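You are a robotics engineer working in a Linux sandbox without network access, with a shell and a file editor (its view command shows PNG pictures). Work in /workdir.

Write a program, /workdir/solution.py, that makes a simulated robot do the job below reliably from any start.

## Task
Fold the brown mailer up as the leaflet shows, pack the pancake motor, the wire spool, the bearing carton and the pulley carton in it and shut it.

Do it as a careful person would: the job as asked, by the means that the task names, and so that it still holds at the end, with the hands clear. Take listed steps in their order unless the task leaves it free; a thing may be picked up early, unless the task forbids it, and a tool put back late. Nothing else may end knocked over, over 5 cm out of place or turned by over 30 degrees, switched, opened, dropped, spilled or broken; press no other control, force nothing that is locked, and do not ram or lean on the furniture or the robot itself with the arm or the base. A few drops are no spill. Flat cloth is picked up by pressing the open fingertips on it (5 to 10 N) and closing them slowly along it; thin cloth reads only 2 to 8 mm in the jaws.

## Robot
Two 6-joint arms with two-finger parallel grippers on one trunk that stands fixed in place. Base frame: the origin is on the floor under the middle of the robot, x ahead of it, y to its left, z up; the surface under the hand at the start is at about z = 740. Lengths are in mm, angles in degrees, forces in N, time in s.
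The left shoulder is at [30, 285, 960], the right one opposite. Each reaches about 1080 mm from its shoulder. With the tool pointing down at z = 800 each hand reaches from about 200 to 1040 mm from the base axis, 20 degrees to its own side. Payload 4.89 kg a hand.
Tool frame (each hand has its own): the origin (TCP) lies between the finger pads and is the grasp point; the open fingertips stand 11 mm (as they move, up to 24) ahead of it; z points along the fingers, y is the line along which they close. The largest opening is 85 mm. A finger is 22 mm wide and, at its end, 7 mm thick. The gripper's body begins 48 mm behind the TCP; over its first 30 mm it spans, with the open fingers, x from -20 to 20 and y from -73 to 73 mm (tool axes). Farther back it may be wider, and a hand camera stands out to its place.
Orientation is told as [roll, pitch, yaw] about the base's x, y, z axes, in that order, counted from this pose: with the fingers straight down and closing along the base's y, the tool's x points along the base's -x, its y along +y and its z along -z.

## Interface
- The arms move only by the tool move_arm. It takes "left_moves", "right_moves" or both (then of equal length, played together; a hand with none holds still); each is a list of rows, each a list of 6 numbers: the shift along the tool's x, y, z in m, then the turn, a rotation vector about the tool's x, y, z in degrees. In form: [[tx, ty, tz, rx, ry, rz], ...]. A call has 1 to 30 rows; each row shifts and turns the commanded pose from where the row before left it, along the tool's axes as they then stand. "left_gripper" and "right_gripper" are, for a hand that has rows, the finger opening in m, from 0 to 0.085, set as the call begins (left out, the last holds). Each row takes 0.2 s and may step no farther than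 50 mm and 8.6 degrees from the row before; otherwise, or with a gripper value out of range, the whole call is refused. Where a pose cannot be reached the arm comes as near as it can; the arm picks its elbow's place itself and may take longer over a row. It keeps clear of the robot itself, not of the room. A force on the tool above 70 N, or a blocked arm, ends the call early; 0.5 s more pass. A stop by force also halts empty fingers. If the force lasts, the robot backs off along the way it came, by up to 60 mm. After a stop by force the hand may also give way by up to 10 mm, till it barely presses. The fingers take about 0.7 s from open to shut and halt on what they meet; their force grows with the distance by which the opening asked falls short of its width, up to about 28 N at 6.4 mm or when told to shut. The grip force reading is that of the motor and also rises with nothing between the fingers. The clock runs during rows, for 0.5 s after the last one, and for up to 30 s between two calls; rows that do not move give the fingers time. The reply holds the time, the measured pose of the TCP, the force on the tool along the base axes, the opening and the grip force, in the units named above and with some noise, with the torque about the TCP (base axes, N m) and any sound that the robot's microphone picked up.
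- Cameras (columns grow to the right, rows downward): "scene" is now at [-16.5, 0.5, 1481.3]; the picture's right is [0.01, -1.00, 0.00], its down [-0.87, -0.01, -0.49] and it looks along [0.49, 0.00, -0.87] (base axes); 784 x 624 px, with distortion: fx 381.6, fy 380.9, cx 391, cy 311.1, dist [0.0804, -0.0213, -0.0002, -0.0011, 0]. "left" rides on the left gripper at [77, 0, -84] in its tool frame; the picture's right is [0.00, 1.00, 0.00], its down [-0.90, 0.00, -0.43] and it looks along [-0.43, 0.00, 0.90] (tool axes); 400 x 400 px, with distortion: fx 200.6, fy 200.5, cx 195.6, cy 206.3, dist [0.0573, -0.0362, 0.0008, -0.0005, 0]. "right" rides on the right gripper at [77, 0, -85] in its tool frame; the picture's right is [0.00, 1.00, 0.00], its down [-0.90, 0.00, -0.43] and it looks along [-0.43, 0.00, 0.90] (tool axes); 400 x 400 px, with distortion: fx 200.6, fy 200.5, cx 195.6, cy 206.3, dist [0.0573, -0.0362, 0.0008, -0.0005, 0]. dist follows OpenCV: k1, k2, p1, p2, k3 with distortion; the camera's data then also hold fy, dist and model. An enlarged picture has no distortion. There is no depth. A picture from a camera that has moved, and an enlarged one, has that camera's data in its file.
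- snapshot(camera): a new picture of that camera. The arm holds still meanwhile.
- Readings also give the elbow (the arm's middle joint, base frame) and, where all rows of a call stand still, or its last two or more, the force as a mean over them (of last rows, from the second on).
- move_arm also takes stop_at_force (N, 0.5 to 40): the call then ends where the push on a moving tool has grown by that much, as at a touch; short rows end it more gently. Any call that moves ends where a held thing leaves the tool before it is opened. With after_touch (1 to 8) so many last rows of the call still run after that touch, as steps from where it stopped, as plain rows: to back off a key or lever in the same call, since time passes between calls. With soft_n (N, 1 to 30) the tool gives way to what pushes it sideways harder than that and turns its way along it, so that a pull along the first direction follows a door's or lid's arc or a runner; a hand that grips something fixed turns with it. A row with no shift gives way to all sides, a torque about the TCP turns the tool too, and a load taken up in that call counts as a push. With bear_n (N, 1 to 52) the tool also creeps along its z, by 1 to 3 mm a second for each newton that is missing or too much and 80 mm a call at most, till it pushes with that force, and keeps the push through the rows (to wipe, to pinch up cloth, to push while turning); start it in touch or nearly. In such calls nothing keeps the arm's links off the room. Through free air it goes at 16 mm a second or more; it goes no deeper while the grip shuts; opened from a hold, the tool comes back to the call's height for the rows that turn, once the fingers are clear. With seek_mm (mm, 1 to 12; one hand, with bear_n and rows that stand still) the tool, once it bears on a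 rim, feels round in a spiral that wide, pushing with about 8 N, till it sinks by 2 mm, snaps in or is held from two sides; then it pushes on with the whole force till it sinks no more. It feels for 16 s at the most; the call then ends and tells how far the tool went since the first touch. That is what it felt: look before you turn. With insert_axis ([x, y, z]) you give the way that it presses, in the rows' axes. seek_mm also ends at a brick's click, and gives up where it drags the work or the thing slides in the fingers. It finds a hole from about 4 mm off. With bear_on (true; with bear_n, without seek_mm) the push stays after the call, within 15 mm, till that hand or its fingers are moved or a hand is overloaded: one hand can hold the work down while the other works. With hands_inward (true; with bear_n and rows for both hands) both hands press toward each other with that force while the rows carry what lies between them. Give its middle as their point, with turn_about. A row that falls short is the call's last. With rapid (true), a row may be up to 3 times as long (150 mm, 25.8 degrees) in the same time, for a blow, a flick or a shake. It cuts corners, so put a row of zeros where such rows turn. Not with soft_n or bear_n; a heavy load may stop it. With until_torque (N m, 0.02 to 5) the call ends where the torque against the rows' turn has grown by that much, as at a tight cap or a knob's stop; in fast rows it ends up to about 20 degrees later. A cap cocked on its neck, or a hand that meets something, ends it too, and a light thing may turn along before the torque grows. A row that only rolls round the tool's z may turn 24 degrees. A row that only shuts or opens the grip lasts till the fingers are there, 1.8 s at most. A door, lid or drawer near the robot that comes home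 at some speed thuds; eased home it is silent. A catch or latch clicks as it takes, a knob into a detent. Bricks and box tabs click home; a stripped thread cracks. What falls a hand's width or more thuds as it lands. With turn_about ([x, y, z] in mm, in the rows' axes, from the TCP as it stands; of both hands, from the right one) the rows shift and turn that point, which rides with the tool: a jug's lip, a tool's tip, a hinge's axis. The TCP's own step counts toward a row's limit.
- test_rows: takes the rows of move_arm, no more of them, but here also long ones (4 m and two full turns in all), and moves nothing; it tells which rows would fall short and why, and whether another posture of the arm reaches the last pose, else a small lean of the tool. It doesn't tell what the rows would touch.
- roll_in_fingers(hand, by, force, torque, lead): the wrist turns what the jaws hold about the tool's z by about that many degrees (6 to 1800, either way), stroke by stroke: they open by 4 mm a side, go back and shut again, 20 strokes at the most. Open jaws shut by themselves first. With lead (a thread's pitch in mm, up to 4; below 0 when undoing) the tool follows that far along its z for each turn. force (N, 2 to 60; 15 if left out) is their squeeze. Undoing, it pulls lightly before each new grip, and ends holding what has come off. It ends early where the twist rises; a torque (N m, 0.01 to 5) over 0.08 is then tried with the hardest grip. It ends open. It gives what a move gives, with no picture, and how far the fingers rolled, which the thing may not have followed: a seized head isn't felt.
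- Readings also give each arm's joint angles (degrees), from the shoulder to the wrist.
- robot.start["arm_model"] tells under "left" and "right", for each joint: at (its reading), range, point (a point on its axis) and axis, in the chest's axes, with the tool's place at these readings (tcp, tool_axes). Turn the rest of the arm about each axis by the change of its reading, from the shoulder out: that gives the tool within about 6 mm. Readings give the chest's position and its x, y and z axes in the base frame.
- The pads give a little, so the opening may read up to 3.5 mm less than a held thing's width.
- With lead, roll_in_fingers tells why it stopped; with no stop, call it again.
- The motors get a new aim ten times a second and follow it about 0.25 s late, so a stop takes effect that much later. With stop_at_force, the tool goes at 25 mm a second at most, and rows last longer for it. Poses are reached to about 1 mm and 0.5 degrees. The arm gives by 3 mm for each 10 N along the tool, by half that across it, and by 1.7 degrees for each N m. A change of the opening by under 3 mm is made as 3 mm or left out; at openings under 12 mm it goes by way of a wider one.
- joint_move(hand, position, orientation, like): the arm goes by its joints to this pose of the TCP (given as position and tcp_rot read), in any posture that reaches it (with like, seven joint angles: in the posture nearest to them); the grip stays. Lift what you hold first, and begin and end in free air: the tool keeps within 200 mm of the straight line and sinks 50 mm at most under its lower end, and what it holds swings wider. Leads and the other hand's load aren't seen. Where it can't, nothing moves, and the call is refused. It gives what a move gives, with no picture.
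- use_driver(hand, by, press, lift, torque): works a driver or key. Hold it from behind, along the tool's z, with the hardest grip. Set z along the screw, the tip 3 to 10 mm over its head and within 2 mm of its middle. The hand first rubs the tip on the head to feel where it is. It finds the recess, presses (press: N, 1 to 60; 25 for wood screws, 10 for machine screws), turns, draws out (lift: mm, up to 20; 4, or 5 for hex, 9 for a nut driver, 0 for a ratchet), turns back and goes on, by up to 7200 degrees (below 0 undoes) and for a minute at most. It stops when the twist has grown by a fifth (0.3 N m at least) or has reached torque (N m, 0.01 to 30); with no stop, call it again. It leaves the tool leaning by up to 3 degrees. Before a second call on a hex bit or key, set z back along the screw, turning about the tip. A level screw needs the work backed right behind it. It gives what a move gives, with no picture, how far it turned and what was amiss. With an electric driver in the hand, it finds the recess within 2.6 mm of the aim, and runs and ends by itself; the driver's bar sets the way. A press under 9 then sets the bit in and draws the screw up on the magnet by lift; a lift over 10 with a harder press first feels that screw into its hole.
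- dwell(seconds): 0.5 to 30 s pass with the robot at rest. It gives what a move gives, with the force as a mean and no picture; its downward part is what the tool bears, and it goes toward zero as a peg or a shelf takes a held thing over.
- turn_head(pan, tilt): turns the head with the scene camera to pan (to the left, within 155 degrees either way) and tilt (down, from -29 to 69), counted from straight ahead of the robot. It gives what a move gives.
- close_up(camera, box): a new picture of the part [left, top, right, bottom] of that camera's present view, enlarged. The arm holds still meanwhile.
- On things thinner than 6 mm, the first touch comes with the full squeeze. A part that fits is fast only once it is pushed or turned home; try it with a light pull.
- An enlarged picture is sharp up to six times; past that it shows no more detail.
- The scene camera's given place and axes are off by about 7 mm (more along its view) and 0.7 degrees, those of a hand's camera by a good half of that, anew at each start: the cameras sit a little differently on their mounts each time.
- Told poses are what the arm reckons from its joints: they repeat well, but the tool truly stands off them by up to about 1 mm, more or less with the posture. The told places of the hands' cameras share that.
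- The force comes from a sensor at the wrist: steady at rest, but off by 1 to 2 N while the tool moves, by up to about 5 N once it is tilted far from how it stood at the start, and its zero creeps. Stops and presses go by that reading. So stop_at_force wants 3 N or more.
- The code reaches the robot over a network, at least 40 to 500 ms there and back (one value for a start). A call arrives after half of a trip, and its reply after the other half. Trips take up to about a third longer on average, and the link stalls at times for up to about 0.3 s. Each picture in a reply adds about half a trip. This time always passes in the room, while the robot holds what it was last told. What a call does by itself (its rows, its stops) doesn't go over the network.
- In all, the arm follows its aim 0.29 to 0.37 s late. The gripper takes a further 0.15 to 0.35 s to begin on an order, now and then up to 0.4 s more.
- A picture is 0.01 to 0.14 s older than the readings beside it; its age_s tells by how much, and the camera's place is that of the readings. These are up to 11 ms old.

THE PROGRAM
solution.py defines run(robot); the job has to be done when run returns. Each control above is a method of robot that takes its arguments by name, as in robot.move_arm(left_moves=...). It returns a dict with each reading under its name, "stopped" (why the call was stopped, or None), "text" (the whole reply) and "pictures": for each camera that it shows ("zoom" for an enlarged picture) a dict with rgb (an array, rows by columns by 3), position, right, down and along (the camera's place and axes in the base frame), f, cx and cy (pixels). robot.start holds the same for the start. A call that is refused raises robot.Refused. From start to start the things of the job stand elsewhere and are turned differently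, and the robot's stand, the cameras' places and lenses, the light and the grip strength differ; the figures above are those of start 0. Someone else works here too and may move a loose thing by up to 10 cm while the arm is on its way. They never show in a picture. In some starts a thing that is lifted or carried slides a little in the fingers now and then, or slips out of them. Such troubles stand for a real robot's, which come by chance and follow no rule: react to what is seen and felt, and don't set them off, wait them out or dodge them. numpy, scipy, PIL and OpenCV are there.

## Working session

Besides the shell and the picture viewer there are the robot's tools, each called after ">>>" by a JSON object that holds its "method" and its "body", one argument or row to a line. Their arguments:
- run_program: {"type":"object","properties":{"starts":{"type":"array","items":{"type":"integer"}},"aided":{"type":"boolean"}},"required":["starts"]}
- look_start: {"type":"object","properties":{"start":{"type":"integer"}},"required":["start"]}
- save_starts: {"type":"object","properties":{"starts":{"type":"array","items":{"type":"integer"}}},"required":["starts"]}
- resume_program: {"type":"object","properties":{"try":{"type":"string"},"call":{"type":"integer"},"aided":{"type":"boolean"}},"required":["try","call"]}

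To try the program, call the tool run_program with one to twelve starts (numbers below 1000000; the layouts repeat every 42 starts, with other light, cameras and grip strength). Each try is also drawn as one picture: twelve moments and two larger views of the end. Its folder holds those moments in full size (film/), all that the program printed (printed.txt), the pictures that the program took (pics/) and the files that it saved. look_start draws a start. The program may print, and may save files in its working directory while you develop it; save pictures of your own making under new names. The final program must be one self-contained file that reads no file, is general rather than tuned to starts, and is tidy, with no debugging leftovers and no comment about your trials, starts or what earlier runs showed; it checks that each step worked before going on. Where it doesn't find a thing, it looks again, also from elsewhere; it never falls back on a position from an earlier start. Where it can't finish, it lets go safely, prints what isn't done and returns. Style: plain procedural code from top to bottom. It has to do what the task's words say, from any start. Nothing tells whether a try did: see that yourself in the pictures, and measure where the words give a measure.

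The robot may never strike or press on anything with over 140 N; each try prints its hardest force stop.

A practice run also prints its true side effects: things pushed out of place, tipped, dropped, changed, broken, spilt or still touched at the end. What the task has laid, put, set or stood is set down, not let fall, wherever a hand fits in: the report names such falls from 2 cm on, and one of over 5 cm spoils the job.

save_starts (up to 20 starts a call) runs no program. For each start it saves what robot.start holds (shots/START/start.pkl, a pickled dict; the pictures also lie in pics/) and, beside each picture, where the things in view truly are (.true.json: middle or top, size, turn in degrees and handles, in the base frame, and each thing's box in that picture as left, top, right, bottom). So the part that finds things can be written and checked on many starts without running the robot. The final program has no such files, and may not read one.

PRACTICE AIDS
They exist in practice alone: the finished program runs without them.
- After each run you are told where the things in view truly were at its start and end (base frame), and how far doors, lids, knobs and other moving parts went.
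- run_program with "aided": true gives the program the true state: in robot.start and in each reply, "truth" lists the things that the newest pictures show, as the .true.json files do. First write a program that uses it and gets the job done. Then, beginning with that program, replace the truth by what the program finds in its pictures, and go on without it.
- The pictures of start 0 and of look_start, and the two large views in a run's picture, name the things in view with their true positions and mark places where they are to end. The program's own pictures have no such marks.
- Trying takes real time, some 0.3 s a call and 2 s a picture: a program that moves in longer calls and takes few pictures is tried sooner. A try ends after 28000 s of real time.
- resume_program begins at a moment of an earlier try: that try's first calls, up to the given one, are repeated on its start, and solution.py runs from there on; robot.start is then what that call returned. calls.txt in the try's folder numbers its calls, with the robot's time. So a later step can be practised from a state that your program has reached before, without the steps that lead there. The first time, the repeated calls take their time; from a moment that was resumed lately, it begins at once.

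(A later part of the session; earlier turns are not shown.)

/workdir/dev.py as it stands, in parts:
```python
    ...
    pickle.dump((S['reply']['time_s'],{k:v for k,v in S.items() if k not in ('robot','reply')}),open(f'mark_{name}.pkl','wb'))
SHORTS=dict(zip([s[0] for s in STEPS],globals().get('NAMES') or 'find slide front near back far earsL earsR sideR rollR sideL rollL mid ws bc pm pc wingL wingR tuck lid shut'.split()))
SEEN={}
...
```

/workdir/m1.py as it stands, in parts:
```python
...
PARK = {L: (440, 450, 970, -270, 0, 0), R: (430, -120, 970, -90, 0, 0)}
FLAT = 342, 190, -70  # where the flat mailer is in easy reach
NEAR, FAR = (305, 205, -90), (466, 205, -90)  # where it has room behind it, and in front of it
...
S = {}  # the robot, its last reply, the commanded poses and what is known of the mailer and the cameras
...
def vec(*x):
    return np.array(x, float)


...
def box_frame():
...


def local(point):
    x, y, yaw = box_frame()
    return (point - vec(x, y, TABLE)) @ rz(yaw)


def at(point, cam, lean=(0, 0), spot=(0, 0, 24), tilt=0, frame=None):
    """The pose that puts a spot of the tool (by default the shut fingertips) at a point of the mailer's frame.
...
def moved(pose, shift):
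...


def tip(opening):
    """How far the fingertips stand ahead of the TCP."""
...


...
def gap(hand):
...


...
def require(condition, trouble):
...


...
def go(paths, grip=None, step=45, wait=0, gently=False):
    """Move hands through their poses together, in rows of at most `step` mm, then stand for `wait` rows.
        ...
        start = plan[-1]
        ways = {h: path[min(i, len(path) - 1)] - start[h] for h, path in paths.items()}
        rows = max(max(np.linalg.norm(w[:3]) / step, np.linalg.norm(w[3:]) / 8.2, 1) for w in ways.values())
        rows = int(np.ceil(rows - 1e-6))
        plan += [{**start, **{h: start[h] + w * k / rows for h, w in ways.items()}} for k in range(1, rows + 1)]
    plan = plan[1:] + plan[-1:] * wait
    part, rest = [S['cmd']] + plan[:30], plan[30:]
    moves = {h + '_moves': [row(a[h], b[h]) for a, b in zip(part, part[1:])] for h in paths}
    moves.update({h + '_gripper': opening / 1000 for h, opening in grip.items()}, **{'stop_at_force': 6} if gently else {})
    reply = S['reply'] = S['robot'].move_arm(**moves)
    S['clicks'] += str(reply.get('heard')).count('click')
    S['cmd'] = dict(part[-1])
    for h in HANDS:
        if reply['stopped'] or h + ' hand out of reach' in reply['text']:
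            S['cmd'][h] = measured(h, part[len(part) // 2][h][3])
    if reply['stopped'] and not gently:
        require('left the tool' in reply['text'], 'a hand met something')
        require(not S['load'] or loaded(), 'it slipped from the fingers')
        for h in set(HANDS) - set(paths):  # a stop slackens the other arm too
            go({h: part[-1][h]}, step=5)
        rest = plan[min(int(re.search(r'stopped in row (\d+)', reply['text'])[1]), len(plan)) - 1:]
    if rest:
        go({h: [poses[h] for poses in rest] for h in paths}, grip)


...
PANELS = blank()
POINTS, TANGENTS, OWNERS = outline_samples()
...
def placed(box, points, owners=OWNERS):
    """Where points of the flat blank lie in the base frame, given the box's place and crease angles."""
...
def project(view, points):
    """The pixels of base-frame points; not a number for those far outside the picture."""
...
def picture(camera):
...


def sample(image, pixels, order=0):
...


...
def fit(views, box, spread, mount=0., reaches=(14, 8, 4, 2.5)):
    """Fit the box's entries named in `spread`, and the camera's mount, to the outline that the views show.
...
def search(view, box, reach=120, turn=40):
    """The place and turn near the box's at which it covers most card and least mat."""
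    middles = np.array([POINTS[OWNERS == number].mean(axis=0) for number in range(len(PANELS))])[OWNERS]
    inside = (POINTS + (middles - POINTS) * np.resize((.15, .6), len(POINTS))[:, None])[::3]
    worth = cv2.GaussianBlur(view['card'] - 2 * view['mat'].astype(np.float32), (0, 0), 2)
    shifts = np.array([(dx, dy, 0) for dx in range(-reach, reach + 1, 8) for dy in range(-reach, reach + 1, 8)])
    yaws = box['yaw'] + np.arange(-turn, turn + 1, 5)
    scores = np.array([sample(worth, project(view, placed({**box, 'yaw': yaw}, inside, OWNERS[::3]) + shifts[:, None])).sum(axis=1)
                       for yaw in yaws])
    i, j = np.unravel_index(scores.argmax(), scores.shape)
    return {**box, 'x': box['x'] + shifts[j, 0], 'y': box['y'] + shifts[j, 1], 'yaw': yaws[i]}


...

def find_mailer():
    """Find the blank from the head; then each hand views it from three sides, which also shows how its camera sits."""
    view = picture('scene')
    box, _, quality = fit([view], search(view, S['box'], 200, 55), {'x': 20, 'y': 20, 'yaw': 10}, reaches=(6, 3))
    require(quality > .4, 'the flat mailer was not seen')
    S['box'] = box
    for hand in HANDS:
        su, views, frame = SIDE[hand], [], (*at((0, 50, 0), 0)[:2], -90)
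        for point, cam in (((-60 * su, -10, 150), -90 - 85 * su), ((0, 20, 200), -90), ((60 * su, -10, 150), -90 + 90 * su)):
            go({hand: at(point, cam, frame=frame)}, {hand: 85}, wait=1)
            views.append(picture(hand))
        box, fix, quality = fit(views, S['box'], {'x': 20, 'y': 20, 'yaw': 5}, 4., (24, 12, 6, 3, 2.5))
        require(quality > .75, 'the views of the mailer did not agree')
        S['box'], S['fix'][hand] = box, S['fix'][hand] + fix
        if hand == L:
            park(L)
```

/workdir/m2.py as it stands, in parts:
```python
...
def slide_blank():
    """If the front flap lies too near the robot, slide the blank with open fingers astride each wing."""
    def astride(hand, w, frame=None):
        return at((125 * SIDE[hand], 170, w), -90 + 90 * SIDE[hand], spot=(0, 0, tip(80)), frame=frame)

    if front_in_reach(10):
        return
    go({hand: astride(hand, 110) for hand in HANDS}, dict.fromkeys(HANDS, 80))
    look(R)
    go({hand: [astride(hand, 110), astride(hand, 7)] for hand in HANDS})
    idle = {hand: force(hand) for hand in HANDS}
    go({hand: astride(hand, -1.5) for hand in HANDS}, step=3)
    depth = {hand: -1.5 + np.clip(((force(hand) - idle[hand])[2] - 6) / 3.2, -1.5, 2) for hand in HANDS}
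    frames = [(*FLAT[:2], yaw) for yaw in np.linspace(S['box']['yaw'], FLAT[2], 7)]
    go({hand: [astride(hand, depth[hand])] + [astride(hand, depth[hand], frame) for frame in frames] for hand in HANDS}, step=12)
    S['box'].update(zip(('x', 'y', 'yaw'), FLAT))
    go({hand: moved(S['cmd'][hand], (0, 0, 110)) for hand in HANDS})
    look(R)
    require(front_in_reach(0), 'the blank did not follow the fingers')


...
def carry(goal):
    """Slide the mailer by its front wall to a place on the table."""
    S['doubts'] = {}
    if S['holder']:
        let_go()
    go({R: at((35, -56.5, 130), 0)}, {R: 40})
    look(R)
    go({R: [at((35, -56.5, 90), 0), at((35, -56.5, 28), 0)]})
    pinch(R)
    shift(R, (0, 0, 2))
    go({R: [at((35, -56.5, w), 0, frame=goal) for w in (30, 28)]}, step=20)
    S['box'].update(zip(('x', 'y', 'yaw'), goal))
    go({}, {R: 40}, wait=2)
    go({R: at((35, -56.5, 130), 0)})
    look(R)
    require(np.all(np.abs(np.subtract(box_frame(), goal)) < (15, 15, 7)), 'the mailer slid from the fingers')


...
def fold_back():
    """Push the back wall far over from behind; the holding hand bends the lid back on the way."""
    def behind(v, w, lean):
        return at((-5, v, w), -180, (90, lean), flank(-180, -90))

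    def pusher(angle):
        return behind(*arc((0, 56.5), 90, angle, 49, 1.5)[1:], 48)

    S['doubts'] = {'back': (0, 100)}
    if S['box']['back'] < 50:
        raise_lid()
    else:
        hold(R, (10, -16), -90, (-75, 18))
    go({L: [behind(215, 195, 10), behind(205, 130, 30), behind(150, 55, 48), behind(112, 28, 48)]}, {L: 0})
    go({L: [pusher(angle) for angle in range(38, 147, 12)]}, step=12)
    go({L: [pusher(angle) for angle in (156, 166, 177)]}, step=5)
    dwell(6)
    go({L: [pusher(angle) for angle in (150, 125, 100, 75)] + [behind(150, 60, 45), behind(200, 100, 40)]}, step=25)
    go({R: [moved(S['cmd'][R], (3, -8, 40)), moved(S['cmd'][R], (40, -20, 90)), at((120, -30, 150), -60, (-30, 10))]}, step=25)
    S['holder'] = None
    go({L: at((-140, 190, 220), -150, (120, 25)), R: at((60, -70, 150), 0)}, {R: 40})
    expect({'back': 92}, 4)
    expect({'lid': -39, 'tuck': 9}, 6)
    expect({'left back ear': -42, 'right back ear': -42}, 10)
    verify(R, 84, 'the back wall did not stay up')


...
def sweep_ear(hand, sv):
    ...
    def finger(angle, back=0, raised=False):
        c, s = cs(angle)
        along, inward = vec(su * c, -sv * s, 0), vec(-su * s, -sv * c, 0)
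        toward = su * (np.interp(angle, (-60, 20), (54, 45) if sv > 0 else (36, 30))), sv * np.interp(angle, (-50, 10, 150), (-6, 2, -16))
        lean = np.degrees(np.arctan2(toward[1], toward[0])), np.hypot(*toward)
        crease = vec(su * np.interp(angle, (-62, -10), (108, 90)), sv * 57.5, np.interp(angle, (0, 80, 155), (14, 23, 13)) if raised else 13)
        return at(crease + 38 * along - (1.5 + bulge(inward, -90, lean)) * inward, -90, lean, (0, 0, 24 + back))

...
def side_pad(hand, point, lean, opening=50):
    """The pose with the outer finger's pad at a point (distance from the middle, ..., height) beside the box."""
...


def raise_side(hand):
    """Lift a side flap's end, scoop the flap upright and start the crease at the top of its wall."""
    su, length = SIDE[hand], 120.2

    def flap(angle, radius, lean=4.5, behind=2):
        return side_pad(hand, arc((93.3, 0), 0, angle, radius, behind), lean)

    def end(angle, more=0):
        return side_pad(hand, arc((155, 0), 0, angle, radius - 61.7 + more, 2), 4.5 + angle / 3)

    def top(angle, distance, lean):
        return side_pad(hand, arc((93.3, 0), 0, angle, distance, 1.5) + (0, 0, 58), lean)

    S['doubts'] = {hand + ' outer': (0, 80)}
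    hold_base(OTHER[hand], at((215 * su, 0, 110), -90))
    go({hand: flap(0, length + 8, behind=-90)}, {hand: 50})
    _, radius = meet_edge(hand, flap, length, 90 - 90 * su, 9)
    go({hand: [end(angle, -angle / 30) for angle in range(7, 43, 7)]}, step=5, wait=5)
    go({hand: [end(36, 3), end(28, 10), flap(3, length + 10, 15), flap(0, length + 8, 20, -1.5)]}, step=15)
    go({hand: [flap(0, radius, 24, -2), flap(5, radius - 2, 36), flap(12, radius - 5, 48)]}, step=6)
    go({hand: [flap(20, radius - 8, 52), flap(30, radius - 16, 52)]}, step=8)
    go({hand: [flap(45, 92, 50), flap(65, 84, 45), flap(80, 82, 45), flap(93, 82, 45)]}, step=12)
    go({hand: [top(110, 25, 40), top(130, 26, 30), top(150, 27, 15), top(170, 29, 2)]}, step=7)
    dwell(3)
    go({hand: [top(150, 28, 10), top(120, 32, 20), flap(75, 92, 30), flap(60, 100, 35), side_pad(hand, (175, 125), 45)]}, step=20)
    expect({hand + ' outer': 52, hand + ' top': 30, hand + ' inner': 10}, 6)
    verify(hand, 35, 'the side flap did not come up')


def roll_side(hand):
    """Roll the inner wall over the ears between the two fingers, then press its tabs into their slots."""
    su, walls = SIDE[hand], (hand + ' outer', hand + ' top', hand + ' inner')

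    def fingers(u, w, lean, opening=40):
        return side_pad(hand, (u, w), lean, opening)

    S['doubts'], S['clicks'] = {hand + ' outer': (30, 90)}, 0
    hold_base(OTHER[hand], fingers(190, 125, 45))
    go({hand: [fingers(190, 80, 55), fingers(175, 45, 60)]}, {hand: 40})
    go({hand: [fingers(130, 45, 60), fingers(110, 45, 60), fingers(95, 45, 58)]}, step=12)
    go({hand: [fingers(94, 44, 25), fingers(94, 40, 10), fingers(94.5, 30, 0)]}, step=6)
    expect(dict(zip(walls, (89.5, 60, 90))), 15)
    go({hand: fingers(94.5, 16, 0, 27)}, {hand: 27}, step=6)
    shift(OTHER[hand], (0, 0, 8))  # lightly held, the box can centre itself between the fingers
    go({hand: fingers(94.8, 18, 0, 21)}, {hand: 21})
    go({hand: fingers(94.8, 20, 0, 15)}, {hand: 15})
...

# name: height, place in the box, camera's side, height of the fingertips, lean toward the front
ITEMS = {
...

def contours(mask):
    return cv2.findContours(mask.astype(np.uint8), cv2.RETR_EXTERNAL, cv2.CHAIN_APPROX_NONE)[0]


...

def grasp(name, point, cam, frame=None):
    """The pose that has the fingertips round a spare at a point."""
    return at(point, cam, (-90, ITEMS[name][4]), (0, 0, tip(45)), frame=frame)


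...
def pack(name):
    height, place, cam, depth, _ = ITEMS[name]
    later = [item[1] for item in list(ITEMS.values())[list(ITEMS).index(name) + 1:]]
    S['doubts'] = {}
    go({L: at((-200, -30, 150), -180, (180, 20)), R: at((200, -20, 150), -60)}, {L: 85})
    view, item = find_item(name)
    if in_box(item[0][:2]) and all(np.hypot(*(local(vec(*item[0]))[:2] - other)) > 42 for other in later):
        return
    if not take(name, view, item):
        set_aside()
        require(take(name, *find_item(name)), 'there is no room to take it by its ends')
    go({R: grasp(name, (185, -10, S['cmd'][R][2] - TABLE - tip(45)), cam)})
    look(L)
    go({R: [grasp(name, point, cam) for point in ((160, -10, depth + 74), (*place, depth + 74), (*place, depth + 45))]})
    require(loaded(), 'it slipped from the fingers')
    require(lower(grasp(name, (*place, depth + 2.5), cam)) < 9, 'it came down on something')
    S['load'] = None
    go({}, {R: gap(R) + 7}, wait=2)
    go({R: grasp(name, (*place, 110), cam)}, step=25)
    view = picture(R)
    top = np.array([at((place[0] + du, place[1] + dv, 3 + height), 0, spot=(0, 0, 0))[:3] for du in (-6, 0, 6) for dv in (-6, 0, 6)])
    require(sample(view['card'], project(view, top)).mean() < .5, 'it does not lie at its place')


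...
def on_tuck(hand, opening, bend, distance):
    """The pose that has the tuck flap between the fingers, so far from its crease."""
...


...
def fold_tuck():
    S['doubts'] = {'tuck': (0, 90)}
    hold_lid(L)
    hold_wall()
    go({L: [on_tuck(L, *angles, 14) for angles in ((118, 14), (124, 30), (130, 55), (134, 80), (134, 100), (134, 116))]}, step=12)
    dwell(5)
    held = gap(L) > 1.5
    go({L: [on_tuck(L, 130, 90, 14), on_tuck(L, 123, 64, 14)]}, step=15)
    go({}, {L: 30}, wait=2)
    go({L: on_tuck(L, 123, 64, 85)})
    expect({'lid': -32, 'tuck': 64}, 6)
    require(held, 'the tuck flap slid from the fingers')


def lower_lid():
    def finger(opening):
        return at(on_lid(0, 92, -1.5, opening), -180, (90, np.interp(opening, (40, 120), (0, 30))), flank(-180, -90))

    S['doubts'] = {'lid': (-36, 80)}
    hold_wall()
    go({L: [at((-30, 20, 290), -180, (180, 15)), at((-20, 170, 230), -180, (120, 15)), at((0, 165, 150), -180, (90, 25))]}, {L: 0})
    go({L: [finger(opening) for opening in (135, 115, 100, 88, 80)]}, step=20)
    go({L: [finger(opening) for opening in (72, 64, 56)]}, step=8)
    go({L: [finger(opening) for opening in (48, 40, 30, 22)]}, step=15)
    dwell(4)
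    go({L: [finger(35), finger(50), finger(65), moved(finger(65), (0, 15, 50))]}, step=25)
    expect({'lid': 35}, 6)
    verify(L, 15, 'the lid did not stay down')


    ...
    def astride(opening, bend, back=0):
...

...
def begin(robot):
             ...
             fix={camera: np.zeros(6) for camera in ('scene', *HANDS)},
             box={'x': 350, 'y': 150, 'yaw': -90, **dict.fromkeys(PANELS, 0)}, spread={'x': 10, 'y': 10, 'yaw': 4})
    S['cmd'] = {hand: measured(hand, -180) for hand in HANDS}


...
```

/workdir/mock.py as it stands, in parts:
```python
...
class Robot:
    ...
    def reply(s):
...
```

```bash
cd /workdir && python3 - <<'EOF'
s=open('m2.py').read()
a=s.index("# name: height, place"); b=s.index("def contours")
s=s[:a]+'''# name: height, place in the box, camera's side there, height of the fingertips on it
ITEMS = {
    'pancake motor': (27, (0, 26), -90, 10),
    'wire spool': (18, (0, -21), -90, 6),
    'bearing carton': (18, (-47, 0), 0, 8),
    'pulley carton': (20, (47, 0), 0, 9),
}


'''+s[b:]
s=s.replace('''def grasp(name, point, cam, frame=None):
    """The pose that has the fingertips round a spare at a point."""
    return at(point, cam, (-90, ITEMS[name][4]), (0, 0, tip(45)), frame=frame)
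''','''def grasp(point, cam, frame=None):
    """The pose that has the fingertips round a spare at a point."""
    return at(point, cam, spot=(0, 0, tip(45)), frame=frame)
''').replace('grasp(name, ','grasp(').replace("height, place, cam, depth, _ = ITEMS[name]","height, place, cam, depth = ITEMS[name]")
open('m2.py','w').write(s)
s=open('m1.py').read()
old=s[s.index('def find_mailer'):s.index("    require(quality > .4, 'the flat mailer")]
s=s.replace(old,'''def find_mailer():
    """Find the blank from the head, or else from a raised hand; then each hand views it from three sides.

    These views also show how each hand's camera sits on its mount.
    """
    for camera in ('scene', L):
        if camera == L:
            go({L: at((0, 0, 300), -90), R: PARK[R]}, {L: 85}, wait=1)
        view = picture(camera)
        box, _, quality = fit([view], search(view, S['box'], 200, 55), {'x': 20, 'y': 20, 'yaw': 10}, reaches=(6, 3))
        if quality > .4:
            break
''')
open('m1.py','w').write(s)
s=open('dev.py').read()
s=s.replace("mid ws bc pm pc","mid pm ws bc pc")
open('dev.py','w').write(s)
EOF
sed "s/expect({'lid': -39, 'tuck': 9}, 6)/expect({'lid': -24, 'tuck': 9}, 6)/" m2.py > tmp/m2_t.py; ./mk.py m1.py,tmp/m2_t.py,dev.py; python3 mock.py 13 | grep -E 'pm|ws|bc|pc|total|Err|line'; echo ---; sed "s/for camera in ('scene', L):/for camera in (L,):/" m1.py > tmp/m1_t.py;  ./mk.py tmp/m1_t.py,m2.py,dev.py; for s in 0 5 13 17; do python3 mock.py $s | grep -E 'find|total|Err|line'; done
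```

```text
   MOCK pc 864 {'right self': 58}
   MOCK pc 882 {'right self': 58}
total time 584 calls 266
---
total time 592 calls 267
total time 593 calls 267
total time 592 calls 267
total time 593 calls 267
```

```bash
cd /workdir; grep -n "for camera in" solution.py
```

```text
445:    for camera in (L,):
1061:             fix={camera: np.zeros(6) for camera in ('scene', *HANDS)},
```

>>> {"method": "run_program", "body": {
  "starts": [16,18,54],
  "aided": true
}}

```text
start 16: the program ran to its end; ended at 625 s after 352 calls; force stops 0; side effects: none; picture: runs/044_start16/film.png
truly, at the start (base frame, mm): brown mailer middle [319.0, 134.0, 741.0], turned -84.0 degrees; pancake motor middle [409.0, -129.0, 764.0], turned -80.0 degrees; brown mailer inside top [323.0, 134.0, 743.0], turned -84.0 degrees; wire spool middle [423.0, -204.0, 758.0], turned -80.0 degrees; bearing carton middle [327.0, -144.0, 758.0], turned -80.0 degrees; pulley carton middle [340.0, -219.0, 759.0], turned -80.0 degrees; brown mailer tuck flap middle [567.0, 161.0, 741.0], turned to -0.0 degrees (shut 90.0, open 0.0); brown mailer lid middle [487.0, 152.0, 741.0], turned to -0.0 degrees (shut 90.0, open 0.0); brown mailer right lid wing middle [499.0, 50.0, 741.0], turned to 0.0 degrees (shut 90.0, open 0.0); mailer leaflet middle [789.0, 166.0, 873.0], turned -94.0 degrees; brown mailer left lid wing middle [477.0, 255.0, 741.0], turned to 0.0 degrees (shut 90.0, open 0.0); brown mailer back wall middle [404.0, 143.0, 741.0], turned to -0.0 degrees (shut 90.0, open 0.0); brown mailer right back ear middle [415.0, 29.0, 741.0], turned to 0.0 degrees (shut 90.0, open 0.0); brown mailer left back ear middle [390.0, 257.0, 741.0], turned to 0.0 degrees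 (shut 90.0, open 0.0); brown mailer right outer wall middle [332.0, 12.0, 741.0], turned to -0.0 degrees (shut 90.0, open 0.0); brown mailer right wall top middle [335.0, -20.0, 741.0], turned to 0.0 degrees (shut 90.0, open 0.0)
truly, at the end (base frame, mm): brown mailer middle [413.0, 172.0, 741.0], turned -91.0 degrees; spares board middle [375.0, -174.0, 744.0], turned -80.0 degrees; brown mailer left wall top middle [414.0, 262.0, 799.0], turned to 92.8 degrees (shut 90.0, open 0.0); brown mailer right wall top middle [412.0, 82.0, 799.0], turned to 92.0 degrees (shut 90.0, open 0.0); brown mailer left outer wall middle [414.0, 265.0, 771.0], turned to 89.5 degrees (shut 90.0, open 0.0); brown mailer left lid wing middle [415.0, 254.0, 776.0], turned to 90.4 degrees (shut 90.0, open 0.0); brown mailer left inner wall middle [414.0, 258.0, 771.0], turned to 86.5 degrees (shut 90.0, open 0.0); brown mailer right outer wall middle [412.0, 78.0, 771.0], turned to 89.5 degrees (shut 90.0, open 0.0); brown mailer right lid wing middle [413.0, 90.0, 776.0], turned to 91.2 degrees (shut 90.0, open 0.0); brown mailer right inner wall middle [412.0, 86.0, 771.0], turned to 87.3 degrees (shut 90.0, open 0.0); blue shop towel middle [519.0, 677.0, 754.0], its own corners [[542.0, 669.0, 741.0], [575.0, 736.0, 743.0], [553.0, 696.0, 761.0], [436.0, 594.0, 741.0]], 29% lying open; brown mailer lid middle [414.0, 172.0, 797.0], turned to 91.4 degrees (shut 90.0, open 0.0); brown mailer back wall middle [469.0, 171.0, 771.0], turned to 91.0 degrees (shut 90.0, open 0.0); brown mailer tuck flap middle [359.0, 173.0, 769.0], turned to 88.1 degrees (shut 90.0, open 0.0); brown mailer front wall middle [356.0, 173.0, 770.0], turned to 89.3 degrees (shut 90.0, open 0.0)
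truly, parts that move: brown mailer tuck flap turns from 90 (shut) to 0 (open) degrees: -0 at the start, -11 to 114.8 on the way, 88.1 at the end; brown mailer lid turns from 90 (shut) to 0 (open) degrees: -0 at the start, -73.6 to 91.5 on the way, 91.4 at the end; brown mailer right lid wing turns from 90 (shut) to 0 (open) degrees: 0 at the start, 0 to 155 on the way, 91.2 at the end; brown mailer left lid wing turns from 90 (shut) to 0 (open) degrees: 0 at the start, 0 to 153.7 on the way, 90.4 at the end; brown mailer back wall turns from 90 (shut) to 0 (open) degrees: -0 at the start, -0.1 to 162.1 on the way, 91 at the end; brown mailer right back ear turns from 90 (shut) to 0 (open) degrees: 0 at the start, -78.8 to 151.2 on the way, 89.5 at the end; brown mailer left back ear turns from 90 (shut) to 0 (open) degrees: 0 at the start, -78.8 to 154.1 on the way, 89.5 at the end; brown mailer right outer wall turns from 90 (shut) to 0 (open) degrees: -0 at the start, -0 to 90.5 on the way, 89.5 at the end
The mailer is folded, packed and shut.

start 18: the program ran to its end; ended at 789 s after 365 calls; force stops 0; side effects: none; picture: runs/044_start18/film.png
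truly, at the start (base frame, mm): brown mailer middle [299.0, 180.0, 741.0], turned -90.0 degrees; pancake motor middle [422.0, -143.0, 764.0], turned -89.0 degrees; brown mailer inside top [303.0, 180.0, 743.0], turned -90.0 degrees; wire spool middle [424.0, -219.0, 758.0], turned -89.0 degrees; bearing carton middle [338.0, -144.0, 758.0], turned -89.0 degrees; pulley carton middle [340.0, -220.0, 759.0], turned -89.0 degrees; brown mailer tuck flap middle [549.0, 181.0, 741.0], turned to -0.0 degrees (shut 90.0, open 0.0); brown mailer lid middle [469.0, 181.0, 741.0], turned to -0.0 degrees (shut 90.0, open 0.0); mailer leaflet middle [774.0, 174.0, 873.0], turned -88.0 degrees; brown mailer right lid wing middle [470.0, 77.0, 741.0], turned to 0.0 degrees (shut 90.0, open 0.0); spares board middle [381.0, -182.0, 744.0], turned -89.0 degrees; brown mailer left lid wing middle [469.0, 284.0, 741.0], turned to 0.0 degrees (shut 90.0, open 0.0); brown mailer back wall middle [385.0, 180.0, 741.0], turned to -0.0 degrees (shut 90.0, open 0.0); brown mailer right back ear middle [384.0, 65.0, 741.0], turned to 0.0 degrees (shut 90.0, open 0.0); brown mailer left back ear middle [383.0, 295.0, 741.0], turned to 0.0 degrees (shut 90.0, open 0.0); brown mailer right outer wall middle [300.0, 57.0, 741.0], turned to -0.0 degrees (shut 90.0, open 0.0)
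truly, at the end (base frame, mm): brown mailer middle [415.0, 169.0, 741.0], turned -91.0 degrees; spares board middle [381.0, -182.0, 744.0], turned -89.0 degrees; brown mailer left wall top middle [417.0, 260.0, 800.0], turned to 89.2 degrees (shut 90.0, open 0.0); brown mailer right wall top middle [413.0, 79.0, 799.0], turned to 92.3 degrees (shut 90.0, open 0.0); brown mailer left outer wall middle [417.0, 263.0, 771.0], turned to 89.5 degrees (shut 90.0, open 0.0); brown mailer left lid wing middle [417.0, 252.0, 776.0], turned to 88.9 degrees (shut 90.0, open 0.0); brown mailer left inner wall middle [417.0, 256.0, 771.0], turned to 90.1 degrees (shut 90.0, open 0.0); brown mailer right outer wall middle [413.0, 76.0, 771.0], turned to 89.5 degrees (shut 90.0, open 0.0); brown mailer right inner wall middle [413.0, 83.0, 771.0], turned to 87.0 degrees (shut 90.0, open 0.0); brown mailer right lid wing middle [414.0, 89.0, 776.0], turned to 93.4 degrees (shut 90.0, open 0.0); blue shop towel middle [520.0, 677.0, 754.0], its own corners [[543.0, 669.0, 741.0], [576.0, 736.0, 743.0], [553.0, 695.0, 761.0], [436.0, 594.0, 741.0]], 29% lying open; brown mailer lid middle [415.0, 169.0, 797.0], turned to 91.2 degrees (shut 90.0, open 0.0); brown mailer back wall middle [471.0, 168.0, 771.0], turned to 91.1 degrees (shut 90.0, open 0.0); brown mailer tuck flap middle [361.0, 170.0, 769.0], turned to 88.3 degrees (shut 90.0, open 0.0); brown mailer front wall middle [358.0, 170.0, 770.0], turned to 89.2 degrees (shut 90.0, open 0.0)
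truly, parts that move: brown mailer tuck flap turns from 90 (shut) to 0 (open) degrees: -0 at the start, -11.1 to 115.3 on the way, 88.3 at the end; brown mailer lid turns from 90 (shut) to 0 (open) degrees: -0 at the start, -74 to 91.2 on the way, 91.2 at the end; brown mailer right lid wing turns from 90 (shut) to 0 (open) degrees: 0 at the start, 0 to 158.2 on the way, 93.4 at the end; brown mailer left lid wing turns from 90 (shut) to 0 (open) degrees: 0 at the start, 0 to 150.5 on the way, 88.9 at the end; brown mailer back wall turns from 90 (shut) to 0 (open) degrees: -0 at the start, -0 to 162.1 on the way, 91.1 at the end; brown mailer right back ear turns from 90 (shut) to 0 (open) degrees: 0 at the start, -78.8 to 155.3 on the way, 89.5 at the end; brown mailer left back ear turns from 90 (shut) to 0 (open) degrees: 0 at the start, -78.8 to 149.7 on the way, 89.5 at the end; brown mailer right outer wall turns from 90 (shut) to 0 (open) degrees: -0 at the start, -0 to 90.7 on the way, 89.5 at the end
Trying to pack the pancake motor: it is no longer where it was.
The mailer is folded, packed and shut.

start 54: the program ran to its end; ended at 758 s after 351 calls; force stops 0; side effects: none; picture: runs/044_start54/film.png
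truly, at the start (base frame, mm): brown mailer middle [330.0, 216.0, 741.0], turned -65.0 degrees; pancake motor middle [379.0, -123.0, 764.0], turned -68.0 degrees; brown mailer inside top [334.0, 218.0, 743.0], turned -65.0 degrees; wire spool middle [408.0, -194.0, 758.0], turned -68.0 degrees; bearing carton middle [302.0, -156.0, 758.0], turned -68.0 degrees; pulley carton middle [331.0, -226.0, 759.0], turned -68.0 degrees; mailer leaflet middle [754.0, 180.0, 873.0], turned -89.0 degrees; brown mailer tuck flap middle [556.0, 322.0, 741.0], turned to -0.0 degrees (shut 90.0, open 0.0); brown mailer right lid wing middle [528.0, 195.0, 741.0], turned to 0.0 degrees (shut 90.0, open 0.0); brown mailer lid middle [484.0, 288.0, 741.0], turned to -0.0 degrees (shut 90.0, open 0.0); brown mailer right back ear middle [455.0, 148.0, 741.0], turned to 0.0 degrees (shut 90.0, open 0.0); brown mailer left lid wing middle [441.0, 382.0, 741.0], turned to 0.0 degrees (shut 90.0, open 0.0); brown mailer back wall middle [408.0, 252.0, 741.0], turned to -0.0 degrees (shut 90.0, open 0.0); spares board middle [355.0, -175.0, 744.0], turned -68.0 degrees; brown mailer left back ear middle [358.0, 355.0, 741.0], turned to 0.0 degrees (shut 90.0, open 0.0); brown mailer right outer wall middle [382.0, 105.0, 741.0], turned to -0.0 degrees (shut 90.0, open 0.0)
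truly, at the end (base frame, mm): brown mailer middle [416.0, 172.0, 741.0], turned -91.0 degrees; spares board middle [355.0, -175.0, 744.0], turned -68.0 degrees; brown mailer left wall top middle [418.0, 262.0, 799.0], turned to 92.5 degrees (shut 90.0, open 0.0); brown mailer right wall top middle [414.0, 81.0, 800.0], turned to 89.7 degrees (shut 90.0, open 0.0); brown mailer left outer wall middle [418.0, 265.0, 771.0], turned to 89.5 degrees (shut 90.0, open 0.0); brown mailer left lid wing middle [418.0, 253.0, 776.0], turned to 92.2 degrees (shut 90.0, open 0.0); brown mailer left inner wall middle [418.0, 258.0, 771.0], turned to 86.8 degrees (shut 90.0, open 0.0); brown mailer right outer wall middle [414.0, 78.0, 771.0], turned to 89.5 degrees (shut 90.0, open 0.0); brown mailer right inner wall middle [414.0, 85.0, 771.0], turned to 89.6 degrees (shut 90.0, open 0.0); brown mailer right lid wing middle [414.0, 91.0, 776.0], turned to 93.0 degrees (shut 90.0, open 0.0); blue shop towel middle [520.0, 677.0, 754.0], its own corners [[543.0, 669.0, 741.0], [576.0, 736.0, 743.0], [553.0, 695.0, 761.0], [436.0, 594.0, 741.0]], 29% lying open; brown mailer lid middle [416.0, 172.0, 797.0], turned to 91.2 degrees (shut 90.0, open 0.0); brown mailer back wall middle [472.0, 170.0, 771.0], turned to 91.1 degrees (shut 90.0, open 0.0); brown mailer tuck flap middle [362.0, 173.0, 769.0], turned to 88.3 degrees (shut 90.0, open 0.0); brown mailer front wall middle [359.0, 173.0, 770.0], turned to 89.2 degrees (shut 90.0, open 0.0); mailer leaflet middle [754.0, 180.0, 873.0], turned -89.0 degrees
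truly, parts that move: brown mailer tuck flap turns from 90 (shut) to 0 (open) degrees: -0 at the start, -10.1 to 115.6 on the way, 88.3 at the end; brown mailer right lid wing turns from 90 (shut) to 0 (open) degrees: 0 at the start, 0 to 157.6 on the way, 93 at the end; brown mailer lid turns from 90 (shut) to 0 (open) degrees: -0 at the start, -74.4 to 91.2 on the way, 91.2 at the end; brown mailer right back ear turns from 90 (shut) to 0 (open) degrees: 0 at the start, -78.9 to 156.2 on the way, 89.5 at the end; brown mailer left lid wing turns from 90 (shut) to 0 (open) degrees: 0 at the start, 0 to 156.2 on the way, 92.2 at the end; brown mailer back wall turns from 90 (shut) to 0 (open) degrees: -0 at the start, -0 to 162.1 on the way, 91.1 at the end; brown mailer left back ear turns from 90 (shut) to 0 (open) degrees: 0 at the start, -78.9 to 153.4 on the way, 89.5 at the end; brown mailer right outer wall turns from 90 (shut) to 0 (open) degrees: -0 at the start, -0 to 90.5 on the way, 89.5 at the end
The mailer is folded, packed and shut.
```

```bash
cd /workdir; for s in 16 18 54; do python3 tmp/mv.py 044_start$s pc r 'WS|BC|PM|PC' '-1:' | cut -c50-230; python3 tmp/mv.py 044_start$s bc r 'front|back|BC' '-4:-1' | cut -c1-130; done; grep -A8 '== pm' runs/044_start18/log.txt | cut -c1-150 | head -20; python3 tmp/mv.py 044_start18 wingL l 'LW|lid' '-9:' | cut -c1-120; grep -A1 '== wing' runs/044_start18/log.txt | cut -c1-170
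```

```text
 PM[ 0.8 24.2 18. ]y-90t0 WS[ -0.4 -21.8  12. ]y-80t0 BC[-46.3  -0.6  12. ]y0t0 PC[48.7 -2.  13. ]y-1t0 
468.3 |r[-46.4 0. 52.2] F[0.2 -0.5 0. ] o45.8 back=89 front=90 BC[-46.4  -1.1  53. ]y0t0 
470.7 |r[-46.4 0.8 10.8] F[-0.1 1.4 1.9] o45.8 back=89 front=90 BC[-46.4  -0.1  12. ]y0t0 
472.4 |r[-46.3 -0.5 11. ] F[0.4 -1.5 0.3] o52.5 back=88 front=88 BC[-46.4  -2.1  12. ]y0t0 
 PM[-1.  23.2 18. ]y-90t0 WS[ -2.1 -23.8  12. ]y-89t0 BC[-47.   -0.8  12. ]y0t0 PC[47.  -2.9 13. ]y-1t0 
600.2 |r[-49.2 0.1 54.5] F[0.2 -0.1 -0.5] o45.9 back=89 front=90 BC[-47.4  -0.2  54. ]y0t0 
603.3 |r[-49. 0.5 12.5] F[0.2 0.4 0.2] o45.9 back=89 front=90 BC[-46.4   0.8  12. ]y0t0 ["stopped in row 4 (right hand): the force
605.4 |r[-49. 0.4 13.9] F[0.1 0.1 0.4] o52.9 back=89 front=90 BC[-47.4  -0.2  12. ]y0t0 
 PM[ 1.  25.4 18. ]y-90t0 WS[  0.2 -22.6  12. ]y-68t0 BC[-46.8  -0.8  12. ]y0t0 PC[48.1 -0.4 13. ]y-1t0 
570.3 |r[-46.4 -0.5 52.8] F[-0.2 0.1 0.1] o45.9 back=89 front=90 BC[-46.   -0.5  53. ]y0t0 
573.3 |r[-45.9 -0.1 11.5] F[0.3 0.2 0.8] o45.9 back=89 front=90 BC[-46.   -0.5  12. ]y0t0 ["stopped in row 4 (right hand): the for
575.4 |r[-45.9 -0.2 12.9] F[0.1 -0.3 0.5] o52.9 back=88 front=89 BC[-47.    0.5  12. ]y0t0 
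== pm 487
  spot#31 [42.1 41.2]f9e[-4.5 -0.7 -0.8]
  spot#32 [41.  39.8]f9e[ 0.9  0.2 -0.6]
  spot#33 [41.2 40.1]f9e[-2.7  1.3  0.5]
  FAIL it is no longer where it was ['pack:910', 'take:879']
== let 497
== see 508
  look#35 q0.90 d[ 1.4 -0.5 -0.3] err[-0.3  1.2  0.4] front=93/90 back=89 lid=-38/-39 tuck=9/10
== pm 516
  spot#36 [41.9 41.7]f9e[-3.5  0.3 -1.8]
  spot#37 [40.8 40.6]f9e[0.1 0.6 0.6]
  spot#38 [40.2 40. ]f9e[-3.7  0.7  1. ]
  look#39 q0.88 d[-0.6  1.3 -0.5] err[-0.9  2.5 -0. ] front=90 back=88 lid=-36 tuck=9
== ws 546
  spot#41 [43. 42.]f9e[-0.3  1.1  0. ]
  spot#42 [44.  43.2]f9e[0.2 0.6 0. ]
  spot#43 [42.7 42.6]f9e[-0.1  0.9  0. ]
648.8 |l[-261. 90. 207.7] F[0.7 1. 0.7] o84.8 lid=-39 
651.7 |l[-261. 90. 207.7] F[0.8 1. 0.6] o84.8 lid=-37 
653.7 |l[-261. 90. 207.7] F[0.8 1. 0.8] o84.8 lid=-28 
656.7 |l[-110.9 106.5 102.1] F[-0.3 1.5 1.6] o0.0 lid=-28 
660.7 |l[-54.5 58.8 125.3] F[-1.4 -1.3 1.5] o0.0 LW=150 lid=-28 
667.6 |l[-54.4 58.8 125.3] F[-0.9 -1.4 1.5] o0.0 LW=150 lid=-28 
670.3 |l[-181.7 68. 158.8] F[0.7 -0.5 1.4] o0.0 LW=89 lid=-28 
673.7 |l[-182.3 69.7 158.7] F[0.7 -0.2 1.1] o0.0 LW=89 lid=-35 
676.5 |l[-182.4 69.7 158.7] F[0.3 0.1 1. ] o0.0 LW=89 lid=-35 
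== wingL 638
  look#56 q0.91 d[-2.1 -0.7 -0.1] err[-0.2  4.3 -0. ] front=90 back=91/91 lid=-28/-28 tuck=6/7 LW=96/89
== wingR 676
  look#57 q0.92 d[-3.1 -2.4 -0. ] err[ 0.7  0.8 -0. ] front=90 back=90/91 lid=-27/-29 tuck=6/8 RW=96/94
```

```bash
cd /workdir && cat runs/0[34]*/log.txt | grep '!!' | sed -E 's/^ *!! [0-9.]+ //; s/[0-9]+(\.[0-9]+)?/N/g' | cut -c1-130 | sort | uniq -c | sort -rn | head -20; awk 'length>125 {print FILENAME": "FNR": "length}' m1.py m2.py | tr '\n' ';'; cat runs/04[234]*/log.txt | awk '/^==/{s=$2} /left the tool/{print s}' | sort | uniq -c | tr '\n' ';'; cat runs/04[234]*/log.txt | awk '/^==/{s=$2} /reach/{print s}' | sort | uniq -c
```

```text
     44 ['heard: click, click']
     28 ['stopped in row N (right hand): the held thing left the tool; the commanded pose is now the measured one']
     25 ["stopped in row N (right hand): the force on the tool changed by as much as was asked; the commanded pose now lies on the row's l
     13 ["right hand out of reach, approached as far as the arm can: row N (row N: the arm would meet the robot's body; short by N mm and 
     12 ['stopped in row N (left hand): the held thing left the tool; the commanded pose is now the measured one']
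      9 ["left hand out of reach, approached as far as the arm can: row N (row N: the arm would meet the robot's body; short by N mm and N
      5 ['stopped in row N (left hand): the force on the tool passed its limit at N N (the readings are from after the stop); the commande
      3 ['stopped in row N (right hand): the force on the tool passed its limit at N N (the readings are from after the stop); the command
      1 ['heard: click, click', 'stopped in row N (right hand): the held thing left the tool; the commanded pose is now the measured one']
m1.py: 390: 131;m2.py: 93: 129;m2.py: 181: 127;m2.py: 207: 138;m2.py: 209: 141;m2.py: 259: 130;m2.py: 457: 133;m2.py: 520: 130;m2.py: 536: 131;      1 pm;      4 rollL;     11 rollR;      1 shut;      2 slide;
```

```bash
cd /workdir && python3 - <<'EOF'
def rep(s,a,b):
    assert s.count(a)==1,a
    return s.replace(a,b)
s=open('m1.py').read()
s=rep(s,'''    scores = np.array([sample(worth, project(view, placed({**box, 'yaw': yaw}, inside, OWNERS[::3]) + shifts[:, None])).sum(axis=1)
                       for yaw in yaws])
''','''    clouds = [placed({**box, 'yaw': yaw}, inside, OWNERS[::3]) for yaw in yaws]
    scores = np.array([sample(worth, project(view, cloud + shifts[:, None])).sum(axis=1) for cloud in clouds])
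''')
s=rep(s,'''    moves.update({h + '_gripper': opening / 1000 for h, opening in grip.items()}, **{'stop_at_force': 6} if gently else {})
''','''    moves.update({h + '_gripper': opening / 1000 for h, opening in grip.items()})
    if gently:
        moves['stop_at_force'] = 6
''')
s=rep(s,'''        rest = plan[min(int(re.search(r'stopped in row (\\d+)', reply['text'])[1]), len(plan)) - 1:]
''','''        reached = re.search(r'stopped in row (\\d+)', reply['text'])
        rest = plan[min(int(reached[1]) if reached else 30, len(plan)) - 1:]
''')
s=rep(s,'''        require('left the tool' in reply['text'], 'a hand met something')
''','''        require('left the tool' in reply['text'], 'a hand met something')  # a flap that is let go is no mishap
''')
s=rep(s,"FLAT = 342, 190, -70  #","WORK_AREA = 350, 150, -90  # the middle of the area that is searched for the mailer\nFLAT = 342, 190, -70  #")
open('m1.py','w').write(s)
s=open('m2.py').read()
s=rep(s,'''    go({hand: [astride(hand, depth[hand])] + [astride(hand, depth[hand], frame) for frame in frames] for hand in HANDS}, step=12)
''','''    go({hand: [astride(hand, depth[hand], frame) for frame in [box_frame(), *frames]] for hand in HANDS}, step=12)
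''')
s=rep(s,'''    go({R: [moved(S['cmd'][R], (3, -8, 40)), moved(S['cmd'][R], (40, -20, 90)), at((120, -30, 150), -60, (-30, 10))]}, step=25)
''','''    go({R: [moved(S['cmd'][R], by) for by in ((3, -8, 40), (40, -20, 90))] + [at((120, -30, 150), -60, (-30, 10))]}, step=25)
''')
s=rep(s,'''        toward = su * (np.interp(angle, (-60, 20), (54, 45) if sv > 0 else (36, 30))), sv * np.interp(angle, (-50, 10, 150), (-6, 2, -16))
        lean = np.degrees(np.arctan2(toward[1], toward[0])), np.hypot(*toward)
        crease = vec(su * np.interp(angle, (-62, -10), (108, 90)), sv * 57.5, np.interp(angle, (0, 80, 155), (14, 23, 13)) if raised else 13)
''','''        lean_u = su * np.interp(angle, (-60, 20), (54, 45) if sv > 0 else (36, 30))
        lean_v = sv * np.interp(angle, (-50, 10, 150), (-6, 2, -16))
        lean = np.degrees(np.arctan2(lean_v, lean_u)), np.hypot(lean_u, lean_v)
        height = np.interp(angle, (0, 80, 155), (14, 23, 13)) if raised else 13
        crease = vec(su * np.interp(angle, (-62, -10), (108, 90)), sv * 57.5, height)
''')
s=rep(s,'''    go({hand: [top(150, 28, 10), top(120, 32, 20), flap(75, 92, 30), flap(60, 100, 35), side_pad(hand, (175, 125), 45)]}, step=20)
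''','''    go({hand: [top(150, 28, 10), top(120, 32, 20), flap(75, 92, 30), flap(60, 100, 35),
               side_pad(hand, (175, 125), 45)]}, step=20)
''')
s=rep(s,'''    top = np.array([at((place[0] + du, place[1] + dv, 3 + height), 0, spot=(0, 0, 0))[:3] for du in (-6, 0, 6) for dv in (-6, 0, 6)])
''','''    top = [at((place[0] + du, place[1] + dv, 3 + height), 0, spot=(0, 0, 0))[:3] for du in (-6, 0, 6) for dv in (-6, 0, 6)]
''')
s=rep(s,'''    go({L: [on_tuck(L, *angles, 14) for angles in ((118, 14), (124, 30), (130, 55), (134, 80), (134, 100), (134, 116))]}, step=12)
''','''    bending = (118, 14), (124, 30), (130, 55), (134, 80), (134, 100), (134, 116)
    go({L: [on_tuck(L, opening, bend, 14) for opening, bend in bending]}, step=12)
''')
s=rep(s,'''    go({L: [at((-30, 20, 290), -180, (180, 15)), at((-20, 170, 230), -180, (120, 15)), at((0, 165, 150), -180, (90, 25))]}, {L: 0})
''','''    go({L: [at((-30, 20, 290), -180, (180, 15)), at((-20, 170, 230), -180, (120, 15)),
            at((0, 165, 150), -180, (90, 25))]}, {L: 0})
''')
s=rep(s,"    S['doubts'], S['clicks'] = {hand + ' outer': (30, 90)}, 0\n","    S['doubts'] = {hand + ' outer': (30, 90)}\n")
s=rep(s,"    S['doubts'] = {hand + ' outer': (0, 80)}\n","    S['doubts'], S['clicks'] = {hand + ' outer': (0, 80)}, 0\n")
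s=rep(s,"    go({}, {R: gap(R) + 7}, wait=2)\n","    go({}, {R: gap(R) + 5.5}, wait=2)\n")
s=rep(s,"box={'x': 350, 'y': 150, 'yaw': -90, **dict.fromkeys(PANELS, 0)}, spread={'x': 10, 'y': 10, 'yaw': 4})",
 "box=dict.fromkeys(PANELS, 0), spread={'x': 10, 'y': 10, 'yaw': 4})\n    note_frame(WORK_AREA)")
s=s.replace("S['box'].update(zip(('x', 'y', 'yaw'), FLAT))","note_frame(FLAT)").replace("S['box'].update(zip(('x', 'y', 'yaw'), goal))","note_frame(goal)")
open('m2.py','w').write(s)
s=open('m1.py').read()
s=rep(s,'''def local(point):''','''def note_frame(frame):
    S['box'].update(zip(('x', 'y', 'yaw'), frame))


def local(point):''')
open('m1.py','w').write(s)
EOF
./mk.py m1.py,m2.py,dev.py; python3 mock.py 5 | tail -3; cat > fin.sh <<'EOF'
#!/bin/sh
# builds the tidy final program
cd /workdir && { cat m1.py; echo; cat m2.py; } > solution.py && python3 -m pyflakes solution.py 2>/dev/null; python3 -c "compile(open('/workdir/solution.py').read(),'s','exec')" && wc solution.py
EOF
chmod +x fin.sh; ./fin.sh; python3 mock.py 13 | tail -2; grep -n -B3 -A1 -- '-- folding' solution.py; awk 'length>125' solution.py | wc -l
```

```text
   MOCK shut 1042 {'left finger~lid': -11, 'left finger~tuck': -5}
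The mailer is folded, packed and shut.
total time 588 calls 266
 1121  7124 50533 solution.py
The mailer is folded, packed and shut.
total time 585 calls 266
471-
472-
473-
474:# ---------------------------------------------------------------- folding
475-
0
```

```bash
cd /workdir && cat > fin.sh <<'EOF'
#!/bin/sh
# builds the tidy final program
cd /workdir && python3 -c "
s=open('m1.py').read().rstrip()+'\n\n\n'+open('m2.py').read().strip()+'\n'
compile(s,'s','exec'); open('solution.py','w').write(s)" && wc solution.py && md5sum solution.py
EOF
./fin.sh; cp solution.py tmp/final_v1.py; cp m1.py tmp/m1_e.py; cp m2.py tmp/m2_e.py; grep -n -i -E 'truth|pickle|open\(|RESUME' solution.py
```

```text
 1120  7124 50532 solution.py
d7c3d30def7f9b64cb99ae88e3beb753  solution.py
```

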